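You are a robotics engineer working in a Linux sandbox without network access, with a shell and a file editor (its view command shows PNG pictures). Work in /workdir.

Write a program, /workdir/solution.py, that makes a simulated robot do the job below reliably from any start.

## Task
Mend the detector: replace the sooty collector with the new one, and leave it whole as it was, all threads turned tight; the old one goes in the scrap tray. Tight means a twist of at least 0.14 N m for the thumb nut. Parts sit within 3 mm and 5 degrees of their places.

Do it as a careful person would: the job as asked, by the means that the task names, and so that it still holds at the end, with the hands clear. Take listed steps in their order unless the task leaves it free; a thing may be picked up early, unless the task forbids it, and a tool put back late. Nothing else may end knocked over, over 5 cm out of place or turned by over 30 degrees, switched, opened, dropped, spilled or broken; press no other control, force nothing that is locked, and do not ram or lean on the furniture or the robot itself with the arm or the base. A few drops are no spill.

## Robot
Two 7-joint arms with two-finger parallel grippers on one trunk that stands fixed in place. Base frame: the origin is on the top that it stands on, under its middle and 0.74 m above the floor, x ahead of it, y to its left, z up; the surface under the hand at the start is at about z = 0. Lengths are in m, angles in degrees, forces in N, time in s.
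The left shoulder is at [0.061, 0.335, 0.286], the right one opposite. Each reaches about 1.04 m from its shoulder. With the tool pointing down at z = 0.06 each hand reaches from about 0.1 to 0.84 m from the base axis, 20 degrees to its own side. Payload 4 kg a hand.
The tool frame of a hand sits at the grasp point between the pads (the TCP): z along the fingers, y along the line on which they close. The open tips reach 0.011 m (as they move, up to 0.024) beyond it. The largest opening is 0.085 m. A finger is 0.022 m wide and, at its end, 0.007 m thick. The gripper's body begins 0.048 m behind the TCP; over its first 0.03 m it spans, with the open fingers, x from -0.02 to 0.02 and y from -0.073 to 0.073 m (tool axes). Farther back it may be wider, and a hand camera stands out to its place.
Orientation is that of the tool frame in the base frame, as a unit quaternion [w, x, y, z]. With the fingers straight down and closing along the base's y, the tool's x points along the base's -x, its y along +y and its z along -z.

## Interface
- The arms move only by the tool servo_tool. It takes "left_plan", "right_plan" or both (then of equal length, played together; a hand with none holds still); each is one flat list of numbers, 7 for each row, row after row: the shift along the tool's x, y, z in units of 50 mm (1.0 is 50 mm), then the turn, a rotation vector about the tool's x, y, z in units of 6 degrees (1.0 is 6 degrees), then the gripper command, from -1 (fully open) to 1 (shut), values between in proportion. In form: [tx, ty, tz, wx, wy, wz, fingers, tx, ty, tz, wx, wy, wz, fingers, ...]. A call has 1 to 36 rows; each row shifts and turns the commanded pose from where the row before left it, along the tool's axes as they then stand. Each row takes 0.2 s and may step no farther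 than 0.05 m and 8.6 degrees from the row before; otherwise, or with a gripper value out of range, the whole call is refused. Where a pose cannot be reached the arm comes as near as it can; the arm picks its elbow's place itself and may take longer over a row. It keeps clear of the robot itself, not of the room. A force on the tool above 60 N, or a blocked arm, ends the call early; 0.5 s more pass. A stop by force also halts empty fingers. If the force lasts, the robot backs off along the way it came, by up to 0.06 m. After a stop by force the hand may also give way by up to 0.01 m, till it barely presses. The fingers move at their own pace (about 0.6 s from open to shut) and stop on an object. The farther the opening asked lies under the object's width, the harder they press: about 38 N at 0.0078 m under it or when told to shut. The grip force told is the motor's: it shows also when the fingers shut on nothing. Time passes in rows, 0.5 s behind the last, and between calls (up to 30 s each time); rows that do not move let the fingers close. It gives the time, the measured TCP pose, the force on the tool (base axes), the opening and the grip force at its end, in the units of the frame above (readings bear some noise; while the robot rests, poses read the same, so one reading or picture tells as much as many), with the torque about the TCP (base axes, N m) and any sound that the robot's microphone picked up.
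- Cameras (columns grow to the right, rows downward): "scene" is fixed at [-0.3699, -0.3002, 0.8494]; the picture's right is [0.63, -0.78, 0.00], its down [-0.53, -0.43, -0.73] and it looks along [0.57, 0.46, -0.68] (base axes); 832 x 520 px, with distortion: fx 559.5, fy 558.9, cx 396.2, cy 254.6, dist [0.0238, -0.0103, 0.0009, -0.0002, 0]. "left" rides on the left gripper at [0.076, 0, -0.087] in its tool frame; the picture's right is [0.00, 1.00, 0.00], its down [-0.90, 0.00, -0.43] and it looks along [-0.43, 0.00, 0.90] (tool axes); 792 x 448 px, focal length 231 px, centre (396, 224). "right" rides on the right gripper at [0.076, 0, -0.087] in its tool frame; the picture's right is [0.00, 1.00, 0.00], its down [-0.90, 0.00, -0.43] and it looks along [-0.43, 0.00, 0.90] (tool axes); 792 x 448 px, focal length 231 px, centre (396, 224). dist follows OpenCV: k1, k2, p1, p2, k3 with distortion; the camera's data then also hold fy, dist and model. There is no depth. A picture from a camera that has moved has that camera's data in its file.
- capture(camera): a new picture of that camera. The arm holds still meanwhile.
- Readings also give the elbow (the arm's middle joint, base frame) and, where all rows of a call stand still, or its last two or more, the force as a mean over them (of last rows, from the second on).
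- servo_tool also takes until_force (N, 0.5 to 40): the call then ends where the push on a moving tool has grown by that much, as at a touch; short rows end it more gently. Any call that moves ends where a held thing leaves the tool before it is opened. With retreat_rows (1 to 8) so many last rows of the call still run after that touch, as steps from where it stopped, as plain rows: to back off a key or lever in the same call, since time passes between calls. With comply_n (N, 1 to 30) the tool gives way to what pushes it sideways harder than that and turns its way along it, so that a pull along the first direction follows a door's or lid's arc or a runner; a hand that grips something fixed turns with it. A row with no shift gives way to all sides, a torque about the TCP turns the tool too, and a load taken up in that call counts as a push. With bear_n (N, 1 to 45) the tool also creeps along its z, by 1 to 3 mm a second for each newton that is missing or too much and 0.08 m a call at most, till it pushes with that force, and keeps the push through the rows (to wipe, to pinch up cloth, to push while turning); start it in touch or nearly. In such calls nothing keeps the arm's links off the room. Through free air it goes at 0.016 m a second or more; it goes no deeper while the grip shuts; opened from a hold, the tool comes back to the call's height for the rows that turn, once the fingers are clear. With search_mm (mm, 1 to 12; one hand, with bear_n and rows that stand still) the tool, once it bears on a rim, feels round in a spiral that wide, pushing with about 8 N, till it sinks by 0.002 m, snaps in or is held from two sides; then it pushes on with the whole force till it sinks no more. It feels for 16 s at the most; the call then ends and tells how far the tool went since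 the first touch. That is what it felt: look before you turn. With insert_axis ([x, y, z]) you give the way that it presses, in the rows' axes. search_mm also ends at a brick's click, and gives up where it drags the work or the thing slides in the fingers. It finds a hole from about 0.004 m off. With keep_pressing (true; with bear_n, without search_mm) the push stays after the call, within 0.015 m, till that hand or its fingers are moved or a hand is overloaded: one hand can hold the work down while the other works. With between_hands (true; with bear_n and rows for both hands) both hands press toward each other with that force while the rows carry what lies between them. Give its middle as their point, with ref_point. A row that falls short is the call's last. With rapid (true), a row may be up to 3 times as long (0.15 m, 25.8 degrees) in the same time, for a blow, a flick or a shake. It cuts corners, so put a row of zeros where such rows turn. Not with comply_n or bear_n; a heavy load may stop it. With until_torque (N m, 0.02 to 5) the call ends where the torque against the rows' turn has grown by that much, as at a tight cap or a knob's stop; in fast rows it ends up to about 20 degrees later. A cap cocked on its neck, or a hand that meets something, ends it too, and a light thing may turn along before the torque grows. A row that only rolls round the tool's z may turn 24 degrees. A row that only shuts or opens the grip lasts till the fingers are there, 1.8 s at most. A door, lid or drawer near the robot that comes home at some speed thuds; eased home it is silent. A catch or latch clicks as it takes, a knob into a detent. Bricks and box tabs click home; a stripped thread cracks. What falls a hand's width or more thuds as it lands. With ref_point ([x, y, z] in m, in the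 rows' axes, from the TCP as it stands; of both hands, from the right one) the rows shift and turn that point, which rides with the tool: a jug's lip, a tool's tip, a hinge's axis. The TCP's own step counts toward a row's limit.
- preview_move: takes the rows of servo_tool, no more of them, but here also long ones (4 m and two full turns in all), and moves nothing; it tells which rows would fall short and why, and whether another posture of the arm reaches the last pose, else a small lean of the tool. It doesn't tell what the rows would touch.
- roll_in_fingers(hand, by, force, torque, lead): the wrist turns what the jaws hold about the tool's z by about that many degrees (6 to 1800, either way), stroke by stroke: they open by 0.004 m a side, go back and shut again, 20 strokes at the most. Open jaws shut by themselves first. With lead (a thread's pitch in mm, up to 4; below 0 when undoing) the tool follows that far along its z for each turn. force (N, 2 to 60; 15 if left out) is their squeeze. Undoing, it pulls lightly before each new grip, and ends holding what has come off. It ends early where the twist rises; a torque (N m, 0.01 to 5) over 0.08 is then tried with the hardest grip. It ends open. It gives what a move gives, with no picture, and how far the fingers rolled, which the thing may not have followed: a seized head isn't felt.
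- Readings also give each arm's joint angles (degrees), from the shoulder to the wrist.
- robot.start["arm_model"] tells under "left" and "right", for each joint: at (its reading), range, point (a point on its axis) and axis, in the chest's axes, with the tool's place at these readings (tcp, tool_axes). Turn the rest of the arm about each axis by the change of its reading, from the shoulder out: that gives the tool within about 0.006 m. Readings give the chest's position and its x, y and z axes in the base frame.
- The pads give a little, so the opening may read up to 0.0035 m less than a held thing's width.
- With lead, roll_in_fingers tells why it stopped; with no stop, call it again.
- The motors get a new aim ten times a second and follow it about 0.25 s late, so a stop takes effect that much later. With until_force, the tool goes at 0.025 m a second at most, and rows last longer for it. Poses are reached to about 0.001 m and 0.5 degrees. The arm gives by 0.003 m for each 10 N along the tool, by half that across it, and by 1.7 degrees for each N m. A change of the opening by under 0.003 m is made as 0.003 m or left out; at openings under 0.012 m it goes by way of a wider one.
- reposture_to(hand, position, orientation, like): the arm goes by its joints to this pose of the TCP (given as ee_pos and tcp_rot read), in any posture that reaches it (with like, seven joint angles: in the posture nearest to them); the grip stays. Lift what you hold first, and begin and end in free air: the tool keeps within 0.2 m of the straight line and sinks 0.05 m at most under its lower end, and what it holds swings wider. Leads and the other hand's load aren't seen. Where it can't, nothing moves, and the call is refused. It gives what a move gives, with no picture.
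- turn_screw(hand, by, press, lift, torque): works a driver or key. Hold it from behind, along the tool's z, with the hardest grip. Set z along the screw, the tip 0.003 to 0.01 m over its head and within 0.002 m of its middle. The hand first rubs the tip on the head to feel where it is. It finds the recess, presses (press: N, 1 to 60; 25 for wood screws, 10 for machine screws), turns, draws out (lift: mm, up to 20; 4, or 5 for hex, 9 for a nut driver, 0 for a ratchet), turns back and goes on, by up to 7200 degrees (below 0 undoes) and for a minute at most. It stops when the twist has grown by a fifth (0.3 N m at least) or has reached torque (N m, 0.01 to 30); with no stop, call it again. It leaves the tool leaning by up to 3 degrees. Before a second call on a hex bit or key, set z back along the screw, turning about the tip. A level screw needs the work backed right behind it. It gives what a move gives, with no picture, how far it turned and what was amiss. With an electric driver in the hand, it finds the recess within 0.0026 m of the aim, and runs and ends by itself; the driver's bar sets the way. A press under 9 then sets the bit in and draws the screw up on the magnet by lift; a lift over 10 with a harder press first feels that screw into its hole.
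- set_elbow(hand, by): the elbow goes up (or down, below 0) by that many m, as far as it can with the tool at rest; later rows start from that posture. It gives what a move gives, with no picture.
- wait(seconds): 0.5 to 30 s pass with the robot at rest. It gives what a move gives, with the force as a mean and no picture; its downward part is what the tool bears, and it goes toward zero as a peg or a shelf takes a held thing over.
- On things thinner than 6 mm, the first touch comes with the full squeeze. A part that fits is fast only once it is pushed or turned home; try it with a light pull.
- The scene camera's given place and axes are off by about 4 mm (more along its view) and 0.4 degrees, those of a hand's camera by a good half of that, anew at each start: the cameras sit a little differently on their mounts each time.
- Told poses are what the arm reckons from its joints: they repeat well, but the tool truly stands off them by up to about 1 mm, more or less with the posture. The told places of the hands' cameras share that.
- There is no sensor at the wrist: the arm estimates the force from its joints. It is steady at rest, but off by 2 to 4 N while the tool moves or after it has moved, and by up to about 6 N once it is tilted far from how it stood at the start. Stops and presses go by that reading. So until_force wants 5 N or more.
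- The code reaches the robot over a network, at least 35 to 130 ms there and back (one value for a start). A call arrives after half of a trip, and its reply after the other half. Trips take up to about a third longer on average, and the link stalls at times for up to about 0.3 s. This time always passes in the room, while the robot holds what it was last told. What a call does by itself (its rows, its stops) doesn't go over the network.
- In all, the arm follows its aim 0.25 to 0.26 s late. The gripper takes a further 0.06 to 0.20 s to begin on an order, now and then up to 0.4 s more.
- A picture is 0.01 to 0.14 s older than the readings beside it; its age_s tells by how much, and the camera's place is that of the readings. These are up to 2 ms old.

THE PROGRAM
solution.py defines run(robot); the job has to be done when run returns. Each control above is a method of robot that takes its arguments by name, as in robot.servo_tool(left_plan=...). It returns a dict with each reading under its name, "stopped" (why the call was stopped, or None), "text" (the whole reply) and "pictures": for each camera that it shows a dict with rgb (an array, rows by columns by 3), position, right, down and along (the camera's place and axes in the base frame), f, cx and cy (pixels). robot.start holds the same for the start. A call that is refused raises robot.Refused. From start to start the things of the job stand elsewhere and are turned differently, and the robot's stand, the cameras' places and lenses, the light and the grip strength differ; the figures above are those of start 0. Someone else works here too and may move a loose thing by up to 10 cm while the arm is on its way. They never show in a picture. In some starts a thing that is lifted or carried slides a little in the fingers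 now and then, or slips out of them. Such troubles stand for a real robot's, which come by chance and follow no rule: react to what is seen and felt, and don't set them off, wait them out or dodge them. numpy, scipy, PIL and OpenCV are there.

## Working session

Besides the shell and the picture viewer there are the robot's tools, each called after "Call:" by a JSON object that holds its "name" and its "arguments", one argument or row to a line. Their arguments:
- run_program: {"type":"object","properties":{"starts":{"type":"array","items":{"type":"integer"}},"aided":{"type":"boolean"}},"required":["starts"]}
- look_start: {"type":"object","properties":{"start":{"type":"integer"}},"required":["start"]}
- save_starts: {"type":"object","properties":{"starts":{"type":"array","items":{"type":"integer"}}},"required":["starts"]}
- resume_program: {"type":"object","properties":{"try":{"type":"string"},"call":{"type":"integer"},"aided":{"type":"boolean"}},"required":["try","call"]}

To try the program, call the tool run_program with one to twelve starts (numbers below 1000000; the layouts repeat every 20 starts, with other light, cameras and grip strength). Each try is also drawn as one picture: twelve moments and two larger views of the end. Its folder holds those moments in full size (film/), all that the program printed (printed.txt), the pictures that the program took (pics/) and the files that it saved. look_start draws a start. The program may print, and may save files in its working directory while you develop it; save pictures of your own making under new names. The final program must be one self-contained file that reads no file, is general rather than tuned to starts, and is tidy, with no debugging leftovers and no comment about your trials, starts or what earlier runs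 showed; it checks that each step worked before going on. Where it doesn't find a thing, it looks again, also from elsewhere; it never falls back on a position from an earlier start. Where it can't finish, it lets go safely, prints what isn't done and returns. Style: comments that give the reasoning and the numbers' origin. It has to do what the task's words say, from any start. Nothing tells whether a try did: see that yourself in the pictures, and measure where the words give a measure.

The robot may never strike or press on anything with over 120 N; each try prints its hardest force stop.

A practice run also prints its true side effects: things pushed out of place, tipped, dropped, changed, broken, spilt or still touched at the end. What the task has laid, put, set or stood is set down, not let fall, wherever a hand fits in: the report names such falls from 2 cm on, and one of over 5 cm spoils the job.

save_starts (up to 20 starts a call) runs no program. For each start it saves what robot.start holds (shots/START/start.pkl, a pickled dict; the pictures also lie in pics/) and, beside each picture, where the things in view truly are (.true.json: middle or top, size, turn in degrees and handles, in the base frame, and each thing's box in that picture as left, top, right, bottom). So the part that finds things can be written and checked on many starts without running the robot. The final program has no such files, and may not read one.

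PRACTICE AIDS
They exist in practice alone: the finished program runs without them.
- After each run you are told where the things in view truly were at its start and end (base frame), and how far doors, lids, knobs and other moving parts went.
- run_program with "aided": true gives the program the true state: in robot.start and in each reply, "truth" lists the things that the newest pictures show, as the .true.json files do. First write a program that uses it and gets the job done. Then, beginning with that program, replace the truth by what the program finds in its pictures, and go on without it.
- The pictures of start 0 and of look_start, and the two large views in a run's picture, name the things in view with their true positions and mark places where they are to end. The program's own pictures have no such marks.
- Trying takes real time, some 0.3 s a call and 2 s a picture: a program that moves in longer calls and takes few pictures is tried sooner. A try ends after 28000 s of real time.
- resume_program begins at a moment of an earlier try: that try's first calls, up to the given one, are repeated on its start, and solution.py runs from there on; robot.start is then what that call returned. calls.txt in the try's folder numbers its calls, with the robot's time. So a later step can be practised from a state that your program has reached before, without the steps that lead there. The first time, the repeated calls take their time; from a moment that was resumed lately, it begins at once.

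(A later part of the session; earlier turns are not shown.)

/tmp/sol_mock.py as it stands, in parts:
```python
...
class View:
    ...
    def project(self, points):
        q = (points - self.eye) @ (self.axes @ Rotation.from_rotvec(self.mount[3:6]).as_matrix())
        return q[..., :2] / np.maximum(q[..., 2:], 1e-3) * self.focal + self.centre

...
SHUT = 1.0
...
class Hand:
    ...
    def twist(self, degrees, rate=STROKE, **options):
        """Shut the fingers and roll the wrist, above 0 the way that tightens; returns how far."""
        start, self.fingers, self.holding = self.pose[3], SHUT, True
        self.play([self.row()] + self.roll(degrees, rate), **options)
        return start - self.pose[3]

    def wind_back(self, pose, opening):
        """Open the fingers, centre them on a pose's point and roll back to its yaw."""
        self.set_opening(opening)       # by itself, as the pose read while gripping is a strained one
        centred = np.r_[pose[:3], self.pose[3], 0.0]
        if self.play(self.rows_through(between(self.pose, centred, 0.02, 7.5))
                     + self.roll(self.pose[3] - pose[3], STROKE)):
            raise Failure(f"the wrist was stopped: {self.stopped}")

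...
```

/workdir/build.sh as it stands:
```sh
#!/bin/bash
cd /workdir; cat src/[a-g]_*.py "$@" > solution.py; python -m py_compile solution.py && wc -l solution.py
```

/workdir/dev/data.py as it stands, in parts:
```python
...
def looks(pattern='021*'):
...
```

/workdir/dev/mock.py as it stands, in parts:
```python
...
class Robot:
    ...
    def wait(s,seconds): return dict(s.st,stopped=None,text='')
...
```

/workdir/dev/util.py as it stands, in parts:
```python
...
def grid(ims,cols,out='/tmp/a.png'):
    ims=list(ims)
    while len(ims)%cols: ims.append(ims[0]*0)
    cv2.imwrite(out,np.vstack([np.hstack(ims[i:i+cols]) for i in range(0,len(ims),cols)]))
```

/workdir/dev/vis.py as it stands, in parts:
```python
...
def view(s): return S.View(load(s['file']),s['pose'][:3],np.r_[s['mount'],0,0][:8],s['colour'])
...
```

```bash
cd /workdir && grep -n "^50[0-3] \|^47[89] " runs/024_start19/log.txt | cut -c1-250; sed -n '/^576 /,$p' runs/024_start19/log.txt | grep -v "= locate\|> take\|= fit\|> sweep\|preview\|reply.*torque grew" | sed 's/stopped in row \([0-9]*\).*pose is n/STOP/' | cut -c1-165 | head -90; cat > /tmp/t6.py <<'EOF'
import sys; sys.path.insert(0,'/workdir/dev')
from vis import *
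L={s['n']:s for s in looks('024_start10')}
ims=[]
for n,c in ((375,(0.045,-0.105,0.0)),(392,(0.098,0.059,0)),(396,(0.098,0.059,0)),(403,(0.137,0.183,0.093)),(413,(0.098,0.075,0)),(417,(0.098,0.075,0))):
    v=view(L[n]); uv=v.project(np.array(c)+[0,0,0.035]); w=45
    im=np.clip(v.rgb*130,0,255).astype(np.uint8)[:,:,::-1]; x,y=uv.astype(int)
    ims.append(cv2.resize(im[y-w:y+w,x-w:x+w],(400,400),interpolation=cv2.INTER_CUBIC))
grid(ims,3)
EOF
python /tmp/t6.py
```

```text
379:478    reply ['stopped in row 4 (left hand): the torque grew by the amount asked; the commanded pose is now the measured one']
380:478 t=846     = twist 188.000 -> 53.356 stopped in row 4 (left hand): the torque grew by the amount asked; the commanded pose is n 19.600 (-0.160 0.090 0.000) 
388:502 t=911     ! twist Lost 
389:502 t=911   ! tighten Lost 
390:502 t=911   > search second thumb nut
391:502 t=911     = leads -> () 
576 t=1050     = sight -> True second thumb nut [0.1450 -0.1486 0.0140 0.0 180.0] 
          T thumb[0.062, -0.185, 0.096]y13.0t0 thumb[0.145, -0.148, 0.007]y179.0t180 
579 t=1058     = approach -> O(19.6 [0.1553 -0.1486 0.0289 180.0 -24.0] t-90) 
581 t=1059     = sight -> True second thumb nut [0.1450 -0.1486 0.0140 0.0 180.0] 
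          T thumb[0.062, -0.185, 0.096]y13.0t0 thumb[0.145, -0.148, 0.007]y179.0t180 
583 t=1063     = feel 0.029 -> False 29.100 
583 t=1063     = reach_for -> (O(19.6 [0.1553 -0.1486 0.0289 180.0 -24.0] t-90) False) second thumb nut [0.1450 -0.1486 0.0140 0.0 180.0] 
586 t=1067     ! grip Lost 
586 t=1067   ! take Lost 
586 t=1067   > search second thumb nut
586 t=1067     = leads -> () 
588 t=1070     = approach -> O(0.0 [0.1450 -0.1486 0.2200 180.0 0.0] t0) 
590 t=1072     = leads -> ([0.1406 -0.1500 0.0140 0.0 180.0]) cpu3
592 t=1078     = approach -> O(0.0 [0.1406 -0.1500 0.0740 180.0 0.0] t0) 
596 t=1086     = approach -> O(0.0 [0.1406 -0.1500 0.0740 0.0 0.0] t0) 
598 t=1088     = sight -> True second thumb nut [0.1406 -0.1510 0.0140 0.0 180.0] 
          T thumb[0.062, -0.185, 0.096]y13.0t0 thumb[0.141, -0.151, 0.007]y180.0t180 
601 t=1097     = approach -> O(19.6 [0.1509 -0.1510 0.0289 180.0 -24.0] t-90) 
603 t=1098     = sight -> True second thumb nut [0.1406 -0.1510 0.0140 0.0 180.0] 
          T thumb[0.062, -0.185, 0.096]y13.0t0 thumb[0.141, -0.151, 0.007]y180.0t180 
605 t=1102     = feel 0.029 -> False 29.300 
605 t=1102     = reach_for -> (O(19.6 [0.1509 -0.1510 0.0289 180.0 -24.0] t-90) False) second thumb nut [0.1406 -0.1510 0.0140 0.0 180.0] 
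608 t=1106     ! grip Lost 
608 t=1106   ! take Lost 
608 t=1106   > search second thumb nut
608 t=1106     = leads -> () 
610 t=1108     = approach -> O(0.0 [0.1406 -0.1510 0.2200 180.0 0.0] t0) 
612 t=1110     = leads -> ([0.1368 -0.1533 0.0000 0.0 0.0]) cpu3
614 t=1116     = approach -> O(0.0 [0.1368 -0.1533 0.0740 180.0 0.0] t0) 
618 t=1124     = approach -> O(0.0 [0.1368 -0.1533 0.0740 0.0 0.0] t0) 
620 t=1125     = sight -> True second thumb nut [0.1358 -0.1533 0.0140 0.0 180.0] 
          T thumb[0.062, -0.185, 0.096]y13.0t0 thumb[0.136, -0.154, 0.007]y-169.0t180 
623 t=1134     = approach -> O(19.6 [0.1462 -0.1533 0.0289 180.0 -24.0] t-90) 
625 t=1135     = sight -> True second thumb nut [0.1358 -0.1543 0.0140 0.0 180.0] 
          T thumb[0.062, -0.185, 0.096]y13.0t0 thumb[0.136, -0.154, 0.007]y-169.0t180 
627 t=1139     = feel 0.029 -> False 29.000 
627 t=1139     = reach_for -> (O(19.6 [0.1462 -0.1543 0.0289 180.0 -24.0] t-90) False) second thumb nut [0.1358 -0.1543 0.0140 0.0 180.0] 
629 t=1142     = grip -> None 21.200 [-0.0029 0.0000 0.0179] 156.099 -90.000 False 
630 t=1143     = feel 0.046 -> False 45.800 
631 t=1143   < sweep -> ([0.0621 -0.0849 0.1165 228.1 0.0] 188.000) 
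631 t=1143   > fit_on [0.0621 -0.0849 0.0960] ((0 228.093))
631 t=1143   < fit_on -> False 
631 t=1143   > park 0.000
637 t=1152     = approach -> O(0.9 [0.1940 -0.1418 0.0210 90.0 66.1] t0) 
638 t=1154     = feel 0.006 -> True 21.100 
640 t=1156     = set_down [0.1940 -0.1418 0.0210 90.0 66.1] -> None [0.1939 -0.1419 0.0712 90.0 66.2] 
643 t=1161     = approach -> O(4.9 [0.1944 -0.1795 0.0279 90.0 -24.0] t-0) 
645 t=1162     = sight -> True second thumb nut [0.1974 -0.1572 0.0110 270.0 90.0] 
          T thumb[0.062, -0.185, 0.096]y13.0t0 thumb[0.198, -0.164, 0.011]y180.0t90 
647 t=1166     = feel 0.028 -> False 27.200 
647 t=1166     = reach_for -> (O(4.9 [0.1974 -0.1795 0.0279 90.0 -24.0] t-0) False) second thumb nut [0.1974 -0.1572 0.0110 270.0 90.0] 
649 t=1168     = grip -> None 22.100 [-0.0137 0.0000 0.0242] 66.014 -0.000 False 
650 t=1170     = feel 0.044 -> False 44.600 
651 t=1170   < sweep -> ([0.0621 -0.0849 0.1165 189.4 0.0] 188.000) 
651 t=1170   > fit_on [0.0621 -0.0849 0.0960] ((0 189.426))
651 t=1170   < fit_on -> False 
651 t=1170   > park 0.000
657 t=1178     = approach -> O(0.8 [0.1940 -0.1475 0.0224 90.0 66.0] t0) 
658 t=1180     = feel 0.007 -> True 22.100 
660 t=1182     = set_down [0.1940 -0.1475 0.0224 90.0 66.0] -> None [0.1939 -0.1470 0.0719 90.0 66.1] 
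663 t=1187     = approach -> O(0.0 [0.1941 -0.1645 0.0265 90.0 0.0] t0) 
665 t=1188     = sight -> True second thumb nut [0.1940 -0.1650 -0.0000 90.0 0.0] 
          T thumb[0.062, -0.185, 0.096]y13.0t0 thumb[0.194, -0.165, 0.007]y-122.0t0 
667 t=1192     = feel 0.026 -> False 25.400 
669 t=1193     = reach_for -> (O(0.0 [0.1940 -0.1650 0.0265 90.0 0.0] t0) True) second thumb nut [0.1939 -0.1651 0.0006 90.0 0.0] 
671 t=1195     = grip -> None 22.100 [-0.0003 0.0000 0.0251] -0.162 0.000 True 
672 t=1197     = feel 0.042 -> False 42.100 
673 t=1197   < sweep -> ([0.0621 -0.0849 0.1165 183.1 0.0] 188.000) 
673 t=1197   > fit_on [0.0621 -0.0849 0.0960] ((0 183.101))
675 t=1203     = approach -> O(0.0 [0.0625 -0.0849 0.1281 183.1 -0.2] t0) 
677 t=1204     = load_has_slid -> False [0.0626 -0.0850 0.1190 183.0 0.0] 
          T thumb[0.062, -0.185, 0.096]y13.0t0 thumb[0.062, -0.085, 0.125]y-29.0t1 
680 t=1208     = feel 0.116 7.000 -> True 121.800 
682 t=1209     = load_has_slid -> False [0.0621 -0.0847 0.0967 183.0 0.0] 
          T thumb[0.062, -0.185, 0.096]y13.0t0 thumb[0.062, -0.085, 0.103]y-30.0t0 
682 t=1209   < fit_on -> True 
682 t=1209   > tighten [0.0621 -0.0849 0.1165 183.1 0.0] 188.000
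683 t=1214     = twist 188.000 -> 187.909  22.100 (-0.210 -0.140 -0.040) 
686 t=1222     = twist 188.000 -> 188.593  21.200 (0.320 -0.170 -0.030) 
689 t=1230     = twist 188.000 -> 188.371  21.600 (-0.230 0.050 -0.070) 
692 t=1238     = twist 188.000 -> 188.601  21.200 (-0.070 0.100 -0.020) 
695 t=1247     = twist 188.000 -> 188.711  21.200 (-0.040 0.100 -0.020) 
698 t=1255     = twist 188.000 -> 188.826  21.200 (-0.150 0.250 -0.050) 
700    reply ['stops so far: 1', 'STOPow the measured one']
700 t=1260   ! tighten Failure the wrist was stopped: stopped in row 10 (left hand): the arm was blocked (hand on somethi
700 t=1260 ! carry Failure the wrist was stopped: stopped in row 10 (left hand): the arm was blocked (hand on somethi
700 t=1260 > withdraw
701    reply ['stops so far: 1']
702    reply ['stops so far: 1']
702 t=1267   = feel 0.250 -> False 250.100 
```

View /tmp/a.png

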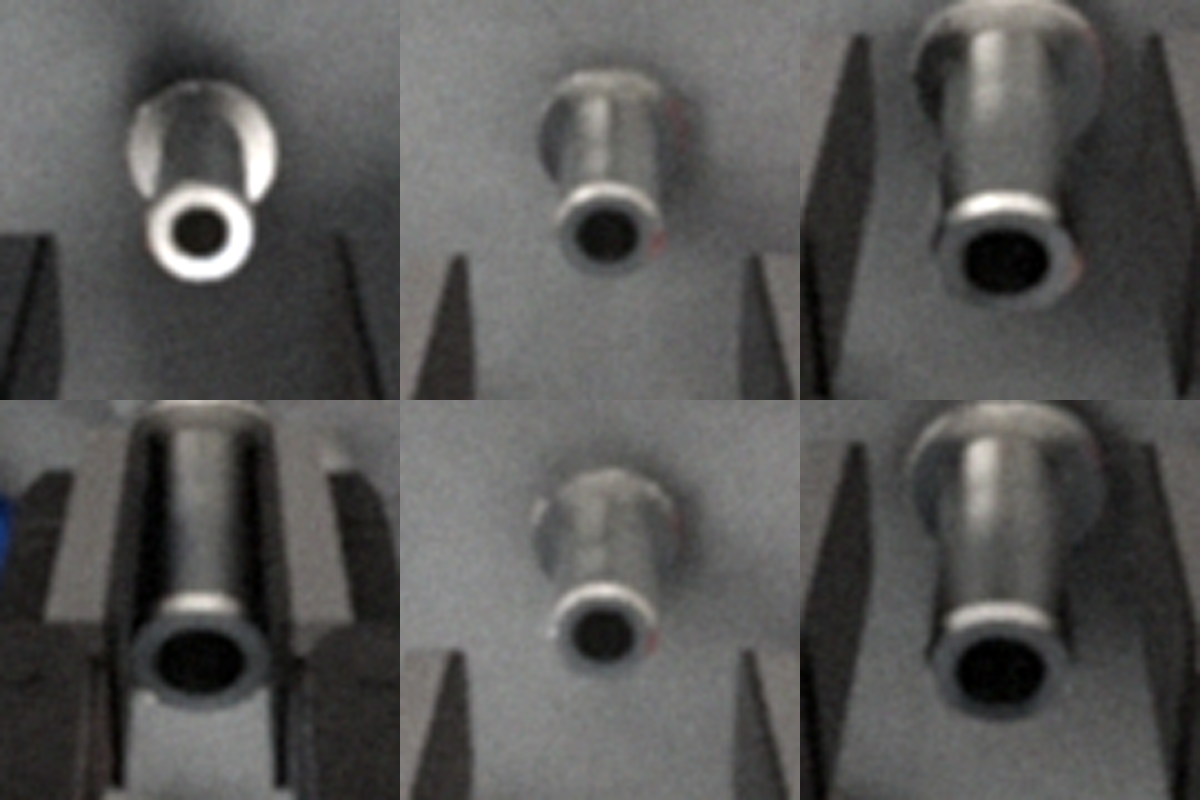

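```bash
cd /workdir && cat > dev/e16.py <<'EOF'

def run(robot):
    h=Hand(robot,'left'); h.fingers=SHUT
    pose=np.r_[0.0621,-0.0849,0.1165,h.pose[3],0]
    _p=h.play
    def play(rows,**k):
        o=_p(rows,**k); r=robot.wait(seconds=0.5) if 0 else None
        print(len(rows),((h.pose-pose)*[1000,1000,1000,1,1]).round(1),'roll',np.degrees(np.arcsin(h.axes[2,1])).round(1),round(h.opening*1000,1),(h.stopped or '')[:14],J['j'],J['f'])
        return o
    h.play=play
    J={}
    _r=h.read
    def read(reply): J['j']=np.round(reply['left_joint angles']).astype(int).tolist(); J['f']=reply['left_ft_force']; _r(reply)
    h.read=read
    try:
        for i in range(13):
            h.twist(188,until_torque=0.3); h.wind_back(pose,0.0306)
    except Exception as e: print(repr(e))
EOF
./build.sh dev/e16.py
```

```text
1505 solution.py
```

Call:
{"name": "resume_program", "arguments": {
  "try": "024_start19",
  "call": 462,
  "aided": true
}}

```text
start 19: the program ran to its end; ended at 852 s after 18 calls; force stops 0; side effects: fid nut1 is still touched; picture: runs/025_start19/film.png
truly, at the start (base frame, m): new collector middle [0.148, 0.03, 0.022], turned 59.0 degrees; detector chimney middle [0.062, -0.135, 0.083], turned 90.0 degrees; clamp plate middle [0.062, -0.135, 0.085], turned 90.0 degrees; thumb nut middle [0.062, -0.185, 0.097], turned 90.0 degrees; thumb nut middle [0.062, -0.085, 0.097], turned 90.0 degrees; sooty collector middle [0.062, -0.135, 0.07], turned 90.0 degrees; scrap tray top [0.082, 0.165, 0.004], turned 90.0 degrees
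truly, at the end (base frame, m): new collector middle [0.062, -0.135, 0.07], turned 59.0 degrees; detector chimney middle [0.062, -0.136, 0.083], turned 90.0 degrees; clamp plate middle [0.062, -0.136, 0.085], turned 91.0 degrees; thumb nut middle [0.062, -0.185, 0.096], turned 11.0 degrees; thumb nut middle [0.062, -0.085, 0.1], turned -1.0 degrees; sooty collector middle [0.081, 0.162, 0.026], turned 120.0 degrees; scrap tray top [0.082, 0.165, 0.004], turned 90.0 degrees; scrap tray middle [0.082, 0.165, 0.013], turned 90.0 degrees; leaflet middle [-0.239, -0.089, 0.133], turned 93.0 degrees
9 [  -0.7    0.2    4.6 -188.5    0. ] roll -0.3 21.2  [46, 56, -78, 107, 59, 71, 26] [-3.1, 0.9, -3.4]
1 [  -0.6    0.2    4.6 -188.5    0. ] roll -0.3 30.4  [46, 56, -78, 107, 59, 71, 26] [0.4, -0.3, -0.1]
10 [ 0.6 -0.6  1.   0.3  0.5] roll -0.2 30.4  [128, 38, 57, 110, -39, 55, -69] [0.2, -0.5, 0.9]
9 [-8.000e-01  0.000e+00  4.000e-01 -1.882e+02 -1.000e-01] roll 0.1 21.6  [47, 55, -76, 107, 58, 70, 27] [-5.1, 3.1, 0.0]
1 [-6.000e-01 -1.000e-01  5.000e-01 -1.885e+02  0.000e+00] roll -0.1 29.9  [47, 55, -76, 107, 58, 69, 28] [-0.1, -0.8, 1.0]
10 [ 1.2 -0.2  0.1  1.   0.7] roll -0.1 29.9  [127, 38, 56, 110, -38, 54, -71] [0.3, -0.2, -0.9]
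9 [-1.500e+00 -2.000e-01 -1.000e-01 -1.874e+02 -0.000e+00] roll 0.1 22.1  [47, 56, -77, 107, 59, 70, 26] [-6.6, 5.8, -0.9]
1 [-1.40e+00 -5.00e-01  1.00e-01 -1.88e+02  2.00e-01] roll 0.0 30.4  [46, 56, -77, 107, 59, 70, 26] [0.1, 0.8, 0.0]
9 [ 2.8 -0.3 -0.5  0.9  0.7] roll -0.0 30.4  [127, 38, 56, 110, -39, 54, -70] [0.6, 0.7, -0.6]
9 [-3.100e+00 -4.000e-01  1.000e-01 -1.875e+02  1.000e-01] roll -0.2 21.6  [47, 56, -78, 107, 59, 70, 25] [-9.2, 1.0, -0.3]
1 [-3.100e+00 -5.000e-01  1.000e-01 -1.876e+02  1.000e-01] roll -0.2 29.9  [47, 56, -78, 107, 59, 70, 25] [0.4, 0.1, 0.3]
9 [ 5.9  0.9 -0.1  0.5  0.5] roll -0.4 29.9  [126, 38, 56, 110, -39, 54, -69] [0.3, 1.0, 0.4]
9 [  -4.    -0.8    0.4 -188.1    0.7] roll 0.2 21.2  [46, 56, -78, 107, 59, 70, 26] [-18.2, 1.4, -0.5]
1 [  -3.9   -1.1    0.6 -188.1    0.8] roll 0.1 31.3  [46, 56, -78, 107, 59, 70, 26] [0.3, 0.7, 0.1]
10 [10.7  1.9 -0.7  0.9  1.6] roll -0.1 31.3  [127, 39, 57, 110, -38, 54, -70] [0.4, 0.2, 0.2]
9 [  -7.7   -1.1    0.  -188.3    0.6] roll -0.1 21.2  [47, 56, -78, 107, 59, 70, 26] [-28.4, -3.3, -0.4]
1 [  -7.8   -1.2    0.  -188.3    0.6] roll -0.1 30.8  [47, 56, -77, 107, 59, 70, 26] [-0.2, 0.6, 0.8]
10 [-25.4  21.    2.2  -2.4  -2.1] roll -4.3 30.8 stopped in row [128, 37, 56, 110, -39, 58, -68] [-2.8, 0.8, 1.0]
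Failure('the wrist was stopped: stopped in row 10 (left hand): the arm was blocked (hand on something outside); the commanded pose is now the measured one')
```

```bash
cd /workdir && ls && wc -l src/*.py && cat src/a_head.py src/b_parts.py
```

```text
__pycache__
build.sh
dev
pics
runs
shots
solution.py
src
src_old
start0
   58 src/a_head.py
   64 src/b_parts.py
  313 src/c_vision.py
  171 src/d_hand.py
  179 src/e_bench.py
  100 src/f_grasp.py
  602 src/g_job.py
 1487 total
"""Replace the sooty collector of the flame detector and put the detector together again.

From the bottom up the detector is: base, lower insulator ring, collector, upper ring, chimney,
clamp plate and two thumb nuts. One hand takes it apart down to the collector, stands the parts on
bare table, sets the old collector into the scrap tray and builds the stack up again on the new one.
All places come from the camera on that hand. Lengths are in m and angles in degrees.
"""
from contextlib import suppress
from dataclasses import dataclass, replace
from functools import cached_property, lru_cache
from typing import NamedTuple

import cv2
import numpy as np
from scipy import ndimage
from scipy.optimize import least_squares
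from scipy.spatial.transform import Rotation

UP = np.array([0.0, 0.0, 1.0])


class Failure(Exception):
    """A step that could not be done; the text says which."""


class Lost(Exception):
    """The part is not, or no longer, between the fingers."""


def turn(yaw, tilt=0.0):
    """The rotation by `tilt` about y and then by `yaw` about z: it leans z toward that yaw."""
    (cy, ct), (sy, st) = np.cos(np.radians([yaw, tilt])), np.sin(np.radians([yaw, tilt]))
    return np.array([[cy * ct, -sy, cy * st], [sy * ct, cy, sy * st], [-st, 0.0, ct]])


def heading(degrees):
    """The level unit vectors at these angles from the base's x."""
    a = np.radians(degrees)
    return np.stack([np.cos(a), np.sin(a), np.zeros_like(a)], axis=-1)


def wrap(degrees, period=360.0):
    return (degrees + period / 2) % period - period / 2


def unit(vectors):
    return vectors / np.maximum(np.linalg.norm(vectors, axis=-1, keepdims=True), 1e-12)


def raised(pose, z):
    """The same point, place or pose at another height."""
    return np.r_[pose[:2], z, pose[3:]]


def apart(a, b):
    """The distance of two points as seen from above."""
    return float(np.hypot(a[0] - b[0], a[1] - b[1]))


# ------------------------------------------------------------------------------------------------
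# The parts. Sizes were measured with the hand camera and the jaws; heights count from a part's foot.
# A part's place is (x, y, z, yaw, tilt): the middle of its foot, and how its axis leans.
# ------------------------------------------------------------------------------------------------

@dataclass(frozen=True)
class Kind:
    sections: tuple    # coaxial cylinders as (radius, from, to); the jaws hold the last
    width: float       # what the jaws read when they hold it upright
    reach: float       # how far below its top the fingertips may go, short of a shoulder or the table
    seat: float        # the height of its foot when it is in place on the detector
    channel: str       # the colour channel in which its top stands out
    rims: tuple = ()   # circles on its top face: (radius, +1 if it gets brighter outward, else -1)
    foot_bore: float = 0.0
    tilts: tuple = (0.0,)   # at which it can rest: on its foot, on two of its edges, on its top

    @property
    def height(self):
        return max(top for _, _, top in self.sections)

    @property
    def radius(self):
        return max(radius for radius, _, _ in self.sections)

    @property
    def lid(self):
        """Its top face alone, for where the rest is hidden."""
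        return replace(self, sections=((self.rims[1][0], self.height - 0.001, self.height),), foot_bore=0.0)

    def span(self, tilt):
        """How far it reaches below and above the middle of its foot at a tilt."""
        side, _, up = turn(0, tilt)[:, 2]
        corners = [h * up + s * radius * side for radius, *ends in self.sections for h in ends for s in (-1, 1)]
        return -min(corners), max(corners)

    def resting(self, spot, yaw=0.0, tilt=0.0):
        """Its place when it rests with its middle over a spot (x, y, z) of a level face."""
        back = self.height / 2 * turn(yaw, tilt)[:2, 2]
        return np.array([*(spot[:2] - back), spot[2] + self.span(tilt)[0], yaw, tilt])

    def spot(self, place):
        """The reverse of `resting`."""
        ahead = self.height / 2 * turn(*place[3:])[:2, 2]
        return np.array([*(place[:2] + ahead), place[2] - self.span(place[4])[0]])


NUT = Kind(((0.006, 0, 0.006), (0.011, 0.004, 0.014)), width=0.0216, reach=0.0115, seat=0.090,
           channel="warm", rims=((0.0032, 1), (0.0105, -1)), foot_bore=0.0034, tilts=(0.0, 40.0, 90.0, 180.0))
PLATE = Kind(((0.021, 0, 0.010),), width=0.042, reach=0.0095, seat=0.080, channel="brass")
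CHIMNEY = Kind(((0.022, 0, 0.030), (0.014, 0.020, 0.066)), width=0.028, reach=0.032, seat=0.050,
               channel="grey", rims=((0.0094, 1), (0.013, -1)), foot_bore=0.017, tilts=(0.0, 90.0, 102.5, 180.0))
RING = Kind(((0.015, 0, 0.014),), width=0.0292, reach=0.012, seat=0.059,
            channel="grey", rims=((0.0082, 1), (0.0149, -1)), foot_bore=0.0082, tilts=(0.0, 90.0))
COLLECTOR = Kind(((0.013, 0.008, 0.011), (0.008, 0, 0.044)), width=0.0152, reach=0.029, seat=0.048,
                 channel="grey", rims=((0.00485, 1), (0.0072, -1)), foot_bore=0.005, tilts=(0.0, 98.5, 180.0))
SOOTY = replace(COLLECTOR, rims=((0.00485, 1), (0.0076, 1)))      # darker than what lies around it

PLATE_SIZE = np.array([0.128, 0.042])       # its "radius" above is half its width
BLOCK_SIZE, BLOCK_TOP = np.array([0.140, 0.064]), 0.030
STUD_OFFSET = 0.050       # each stud from the detector's axis
NUT_LOOSE = 0.096         # the foot of a nut that is off its thread and rests on the stud's plain tip
TRAY_SIZE, TRAY_RIM, TRAY_FLOOR = np.array([0.130, 0.100]), 0.026, 0.004
```

```bash
cd /workdir && cat src/c_vision.py
```

```text
# ------------------------------------------------------------------------------------------------
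# Seeing. There is no depth, but the parts' shapes and the heights of what they rest on are known,
# so their edges are drawn into the picture for each place in question and compared with it.
# ------------------------------------------------------------------------------------------------

DARK = 0.4                      # the black gripper is less bright than this, with the table as 1
GRAIN = 0.015                   # the slope a pixel, on that scale, up to which an edge may be grain
EDGE, BORE, FLAT = range(3)     # along a line of a part, a picture shows: an edge, a dark hole, no edge


class Patch:
    """A level grid of points around a centre; rows run along y, columns along x."""

    def __init__(self, centre, half, step):
        self.step = step
        n = int(np.ceil(half / step))
        self.origin = np.array(centre[:2], float) - n * step
        line = np.arange(2 * n + 1) * step
        self.xy = np.stack(np.meshgrid(line, line), axis=-1) + self.origin

    def at(self, z):
        return np.dstack([self.xy, np.full(self.xy.shape[:2], z)])

    def spots(self, *heights):
        return np.vstack([self.at(z).reshape(-1, 3) for z in heights])

    def lookup(self, grid, points):
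        """The values of a grid over this patch at the nearest cells to these points."""
        cell = np.clip(np.rint((points[..., :2] - self.origin) / self.step), 0, len(grid) - 1).astype(int)
        return grid[cell[..., 1], cell[..., 0]]

    def disc(self, radius):
        size = 2 * int(round(radius / self.step)) + 1
        return cv2.getStructuringElement(cv2.MORPH_ELLIPSE, (size, size))


class View:
    """A picture of the hand camera, taken with the TCP at `tcp`. `mount`, one array shared by all
    views, is how the camera truly sits against its told place: a shift and a rotation vector in the
    camera's axes, and a level shift in the base's."""

    def __init__(self, picture, tcp, mount, table_colour=None):
        rgb = picture["rgb"].astype(np.float32)
        # The grey table fills most of the upper half of a picture, so it sets white and exposure.
        self.table_colour = np.median(rgb[:220], axis=(0, 1)) if table_colour is None else table_colour
        self.rgb = rgb / self.table_colour.astype(np.float32)
        r, g, b = np.moveaxis(self.rgb, 2, 0)
        self.channels = {"grey": (r + g + b) / 3, "brass": (r + g) / 2 - b, "red": r - g, "warm": (r + g - b) / 2}
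        grey = cv2.GaussianBlur(self.channels["grey"], (0, 0), 1.2)
        slope = np.hypot(cv2.Sobel(grey, cv2.CV_32F, 1, 0), cv2.Sobel(grey, cv2.CV_32F, 0, 1)) / 8
        tint = cv2.GaussianBlur(np.hypot(self.channels["brass"], self.channels["red"]), (0, 0), 1.5)
        # Shadows and sheen change the table by under 2 % a pixel.
        self.channels["plain"] = np.float32((slope < 0.02 * np.maximum(grey, 0.7)) & (tint < 0.15))
        self.told = np.array(picture["position"], float)
        axes = np.array([picture["right"], picture["down"], picture["along"]]).T
        self.axes = Rotation.from_matrix(axes).as_matrix()
        self.focal, self.centre = picture["f"], np.array([picture["cx"], picture["cy"]])
        self.tcp, self.mount = tcp, mount

    @property
    def eye(self):
        return self.told + self.axes @ self.mount[:3] + [*self.mount[6:], 0.0]

    def project(self, points):
        q = (points - self.eye) @ (self.axes @ Rotation.from_rotvec(self.mount[3:6]).as_matrix())
        return q[..., :2] / np.maximum(q[..., 2:], 1e-3) * self.focal + self.centre

    def sample(self, channel, points):
        """A channel at a 2-D array of points; NaN where they lie outside the picture."""
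        uv = self.project(points).astype(np.float32)
        return cv2.remap(self.channels[channel], uv[..., 0], uv[..., 1], cv2.INTER_CUBIC,
                         borderMode=cv2.BORDER_CONSTANT, borderValue=np.nan)

    def pixel(self, point):
        """The width of a pixel at this point."""
        return float(np.linalg.norm(point - self.eye)) / self.focal

    @cached_property
    def yellow(self):
        """1 on and right beside brass, whose tint is over a quarter of the table's brightness even in shade."""
        return cv2.dilate(np.float32(self.channels["brass"] > 0.25), np.ones((3, 3)))

    @cached_property
    def edges(self):
        """Four numbers a pixel: the direction across an edge with its angle doubled, so that it is
        the same whichever side is brighter, and the plain direction toward the brighter side."""
        smooth = cv2.GaussianBlur(np.sqrt(self.rgb), (0, 0), 0.6)     # the root lifts dark parts
        dx, dy = (cv2.Sobel(smooth, cv2.CV_32F, *order) / 8 for order in ((1, 0), (0, 1)))
        doubled = np.dstack([(dx * dx - dy * dy).mean(axis=2), (2 * dx * dy).mean(axis=2)])
        slope = np.linalg.norm(doubled, axis=2, keepdims=True) ** 0.5
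        # Against the steepest slope nearby only an edge's crest counts in full, and grain hardly at all.
        scale = cv2.dilate(slope, np.ones((3, 3)))[..., None] + GRAIN
        return np.float32(np.dstack([unit(doubled) * slope, dx.mean(axis=2), dy.mean(axis=2)]) / scale)


def outline(kind, place, eye):
    """What shows of a round part from the eye: points counted from its foot, their tangents and
    their roles. A circle's tangents run anticlockwise as seen from the eye."""
    axes = turn(*place[3:])
    eye = axes.T @ (eye - place[:3])
    lines = []

    def circle(radius, h, role):
        out = heading(np.linspace(0, 360, 8 + int(radius / 0.0007), endpoint=False))
        lines.append((radius * out + h * UP, np.cross(UP, out) * np.sign(eye[2] - h), np.full(len(out), role)))

    (bore, _), (rim, _) = kind.rims
    circle(bore, kind.height, BORE)
    circle(kind.foot_bore, 0.0, BORE)
    if rim - bore > 0.006:
        circle(bore + 0.003, kind.height, FLAT)      # where a nut on its head would show its collar
    for radius, low, high in kind.sections:
        circle(radius, low, EDGE)
        circle(radius, high, EDGE)
        if np.linalg.norm(unit(eye)[:2]) > 0.35:     # its sides, unless it is seen end on
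            along = np.outer(np.arange(low + 0.002, high, 0.003), UP)
            for side in np.outer((-radius, radius), unit(np.cross(UP, eye))):
                lines.append((side + along, np.tile(UP, (len(along), 1)), np.full(len(along), EDGE)))
    points, tangents, roles = (np.concatenate(column) for column in zip(*lines))
    rays = points[:, None] + np.geomspace(0.001, 0.06, 14)[:, None] * unit(eye - points)[:, None]
    out, h = np.hypot(rays[..., 0], rays[..., 1]), rays[..., 2]
    shown = ~np.any([(out < r - 0.0002) & (h > low) & (h < high) for r, low, high in kind.sections], axis=(0, 2))
    return points[shown] @ axes.T, tangents[shown] @ axes.T, roles[shown]


def match(view, kind, spots, yaw, tilt):
    """For each of these spots, which lie close together: how well a part resting there would match,
    from 0 (as by chance) to 1 (sharp edges all along its outline, and its bore dark)."""
    middle = spots.mean(axis=0)
    place = kind.resting(middle, yaw, tilt)
    points, tangents, roles = outline(kind, place, view.eye)
    points = points + place[:3]
    across = unit(view.project(points + 0.001 * tangents) - view.project(points))[:, ::-1] * [-1, 1]
    doubled = np.c_[across[:, 0] ** 2 - across[:, 1] ** 2, 2 * across.prod(axis=1)]
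    wanted = np.c_[doubled * (1.0 * (roles == EDGE) - (roles == FLAT))[:, None], across * (roles == BORE)[:, None]]
    uv = np.float32(view.project(points + (spots - middle)[:, None]))
    found = cv2.remap(view.edges, uv[..., 0], uv[..., 1], cv2.INTER_LINEAR)
    scores = found.reshape(len(spots), -1) @ wanted.ravel() / np.sum(roles != FLAT)
    if kind.channel == "warm":      # brass: at least half of its lines have to run through yellow
        scores *= np.minimum(2 * cv2.remap(view.yellow, uv[..., 0], uv[..., 1], cv2.INTER_LINEAR).mean(axis=1), 1)
    return scores


def best_places(views, kind, spots, attitudes, count=1):
    """The (score, place) that match all the views best, at least 0.015 apart."""
    tiles = np.unique(np.floor((spots - spots.min(axis=0)) / 0.05), axis=0, return_inverse=True)[1].ravel()
    scores = np.zeros((len(spots), len(attitudes)))
    for tile in np.unique(tiles):
        for column, attitude in enumerate(attitudes):
            scores[tiles == tile, column] = np.mean(
                [match(view, kind, spots[tiles == tile], *attitude) for view in views], axis=0)
    found = []
    for _ in range(count):
        row, column = np.unravel_index(scores.argmax(), scores.shape)
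        found.append((float(scores[row, column]), kind.resting(spots[row], *attitudes[column])))
        scores[np.linalg.norm(spots - spots[row], axis=1) < 0.015] = -1
    return found


def find_rectangle(mask, patch, size):
    """Where a rectangle is best filled by the mask and clear of it all round: (score, point, yaw)."""
    border = 0.012
    local = Patch((0, 0), np.hypot(*size) / 2 + 2 * border, patch.step).xy
    best = (-1.0, None, None)
    for yaw in np.arange(0, 180, 4.0):
        outside = (np.abs(local @ turn(yaw)[:2, :2]) - size / 2).max(axis=-1)
        inner, outer = outside < 0, (outside > border / 2) & (outside < 1.5 * border)
        kernel = (inner / inner.sum() - outer / outer.sum()).astype(np.float32)
        score = cv2.filter2D(mask.astype(np.float32), -1, kernel, borderType=cv2.BORDER_CONSTANT)
        cell = np.unravel_index(score.argmax(), score.shape)
        if score[cell] > best[0]:
            best = (float(score[cell]), patch.xy[cell], yaw)
    return best


def tinted(view, patch, z, channel, sign):
    """1 where the plane at height z is strongly coloured (blue plate, red tray), else 0;
    a half where the black gripper or the picture's border hides it."""
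    points = patch.at(z)
    grey, tint = (np.nan_to_num(view.sample(name, points)) for name in ("grey", channel))
    return np.where(sign * tint > 0.6 * grey + 0.05, 1.0, np.where(grey < DARK, 0.5, 0.0))


def locate(views, kind, spots, count=1):
    """The likeliest (score, place) of a part that rests on one of these spots in any of its ways."""
    low, high = spots.min(axis=0), spots.max(axis=0)
    if kind is not PLATE:
        # From afar the rims are 8 pixels in radius, and 10 degrees move them by little over one.
        step = 20.0 if (high - low)[:2].max() > 0.1 else 10.0
        attitudes = [(yaw, tilt) for tilt in kind.tilts for yaw in (np.arange(0, 360, step) if tilt % 180 else [0.0])]
        return best_places(views, kind, spots, attitudes, count)
    patch, found = Patch((low + high) / 2, (high - low)[:2].max() / 2 + 0.09, 0.003), []
    for z in np.unique(spots[:, 2]):
        blue = np.mean([tinted(view, patch, z + PLATE.height, "brass", -1) for view in views], axis=0)
        score, point, yaw = find_rectangle(blue, patch, PLATE_SIZE)
        found.append((0.7 * score, np.array([*point, z, yaw, 0.0])))     # on the scale of the other scores
    return [max(found, key=lambda entry: entry[0])]


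def top_edges(kind, view, place):
    """The edges by which an upright part is measured: points, outward normals and signs."""
    top = place[2] + kind.height
    if kind.rims:
        normals = heading(np.arange(0, 360, 7.5))
        points = [raised(place[:3], top) + radius * normals for radius, _ in kind.rims]
        signs = np.repeat([sign for _, sign in kind.rims], len(normals))
        return np.vstack(points), np.tile(normals, (len(points), 1)), signs
    points, normals = [], []
    for quarter, count in enumerate((10, 24, 10, 24)):
        normal, along = heading(place[3] + 90.0 * quarter), heading(place[3] + 90.0 * quarter + 90)
        out, length = np.roll(PLATE_SIZE, quarter) / 2
        middle = place[:3] + out * normal
        # The plate's sides are blue too: where one faces the camera, blue ends at its lower edge.
        middle[2] = place[2] if normal @ (view.eye - middle) > 0 else top
        points.append(middle + np.linspace(-0.9, 0.9, count)[:, None] * length * along)
        normals.append(np.tile(normal, (count, 1)))
    return np.vstack(points), np.vstack(normals), np.ones(68)


class Edges:
    """The picture's edges next to those of a part's top, looked for within `reach` across them."""

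    def __init__(self, view, kind, place, reach):
        self.view, self.kind = view, kind
        points, normals, self.signs = top_edges(kind, view, place)
        step, margin = 0.0001, 8
        offsets = np.arange(-round(reach / step) - margin, round(reach / step) + margin + 1) * step
        profiles = view.sample(kind.channel, points[:, None] + offsets[:, None] * normals[:, None])
        slopes = np.nan_to_num(ndimage.gaussian_filter1d(profiles, 3, axis=1, order=1, mode="nearest"))
        slopes = (slopes * self.signs[:, None])[:, margin:-margin]
        best = slopes.argmax(axis=1)
        found = points + offsets[best + margin, None] * normals
        self.pixels = view.project(found)
        self.across = unit(view.project(found + step * np.cross(UP, normals)) - self.pixels)[:, ::-1] * [1, -1]
        self.outward = np.sign(((view.project(found + step * normals) - self.pixels) * self.across).sum(axis=1))
        # An edge counts in full from 8 % of the table's brightness a pixel; grain makes about 2 %.
        contrast = slopes.max(axis=1) / step * view.pixel(points[0])
        self.weights = np.clip(contrast / 0.08, 0, 1) * ((best > 0) & (best < slopes.shape[1] - 1))

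    def misses(self, place, bloom):
        """In pixels. Blur makes bright faces look wider all round, by `bloom` pixels."""
        drawn = self.view.project(top_edges(self.kind, self.view, place)[0])
        return ((drawn - self.pixels) * self.across).sum(axis=1) - bloom * self.signs * self.outward

    def residuals(self, place, bloom):
        """Damped beyond a third of a pixel, so that stray edges pull no harder than good ones."""
        misses = self.misses(place, bloom)
        return self.weights * misses / np.sqrt(1 + np.abs(misses) / 0.3)

    def agreement(self, place, bloom):
        return float(np.mean(self.weights * (np.abs(self.misses(place, bloom)) < 0.7)))


def fit(views, kind, place):
    """Refine an upright part's place on the edges of its top; also gives the share that agree.
    One view can't tell height from distance, so the height is set free only with several."""
    start = np.array([*place[:4], 0.0])
    doubt = np.array([0.02, 0.02, 0.001 if len(views) > 1 else 0.00001, 20.0, 0.3])
    x = start
    for reach in (0.002, 0.0012) if kind.rims else (0.006, 0.003, 0.0012):
        edges = [Edges(view, kind, x, reach) for view in views]
        x = least_squares(lambda v: np.concatenate([e.residuals(v, v[4]) for e in edges] + [(v - start) / doubt]),
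                          x, x_scale=doubt).x
    return np.r_[x[:4], 0.0], float(np.mean([e.agreement(x, x[4]) for e in edges]))


def calibrate(views, centre, yaw):
    """Fit the camera's mount together with the places of both nuts and the chimney.

    Turning the hand about the vertical shows the mount's sideways error; the studs' known
    distance gives the scale and with it the camera's height. Returns the three points and the
    share of edges that agree.
    """
    kinds, mount = (NUT, NUT, CHIMNEY), views[0].mount
    # The camera rides on the hand, so what doesn't turn of its told distance from the TCP is an error.
    terms = np.vstack([np.c_[view.axes, -np.eye(3, 2)] for view in views])
    mount[6:] = np.linalg.lstsq(terms, np.ravel([view.told - view.tcp for view in views]), rcond=None)[0][3:]
    points = [centre + side * STUD_OFFSET * heading(yaw)[:2] for side in (-1, 1, 0)]
    # Each picture alone first, as the raw mount may be off by more than an edge search reaches.
    edges = []
    for view in views:
        for kind, point in zip(kinds, points):
            spots = Patch(point, 0.012, 0.001).spots(kind.seat + kind.height - 0.001)
            guess = best_places([view], kind.lid, spots, [(0.0, 0.0)])[0][1]
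            edges.append(Edges(view, kind, fit([view], kind, guess)[0], 0.0012))

    def places(x):
        mount[:6] = x[:6]
        return [np.array([*x[6 + 2 * i:8 + 2 * i], kind.seat, 0]) for i, kind in enumerate(kinds)] * len(views)

    def residuals(x):
        span = np.linalg.norm(x[6:8] - x[8:10]) - 2 * STUD_OFFSET
        priors = np.r_[x[:3] / 0.004, x[3:6] / 0.005, span / 0.00005, x[12] / 0.3]
        return np.concatenate([e.residuals(place, x[12]) for e, place in zip(edges, places(x))] + [priors])

    x = least_squares(residuals, np.r_[mount[:6], np.ravel(points), 0], x_scale=np.r_[np.full(12, 0.001), 0.3]).x
    agree = np.mean([e.agreement(place, x[12]) for e, place in zip(edges, places(x))])
    return x[6:12].reshape(3, 2), float(agree)


def bare_table(view, patch, seed):
    """Where the picture shows plain grey table that hangs together with the cells in `seed`."""
    plain = np.uint8(np.nan_to_num(view.sample("plain", patch.at(0.0))) > 0.5)
    # Opening cuts the narrow necks through which the table would leak into other pale faces.
    _, labels = cv2.connectedComponents(cv2.morphologyEx(plain, cv2.MORPH_OPEN, patch.disc(0.010)))
    return np.isin(labels, np.unique(labels[seed])) & (labels > 0)


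def vanished(view, kind, place):
    """Whether the picture shows plain table, and not the gripper, where an upright part's top should be."""
    points = top_edges(kind, view, place)[0][None]
    return np.mean((view.sample("plain", points) > 0.5) & (view.sample("grey", points) > DARK)) > 0.9
```

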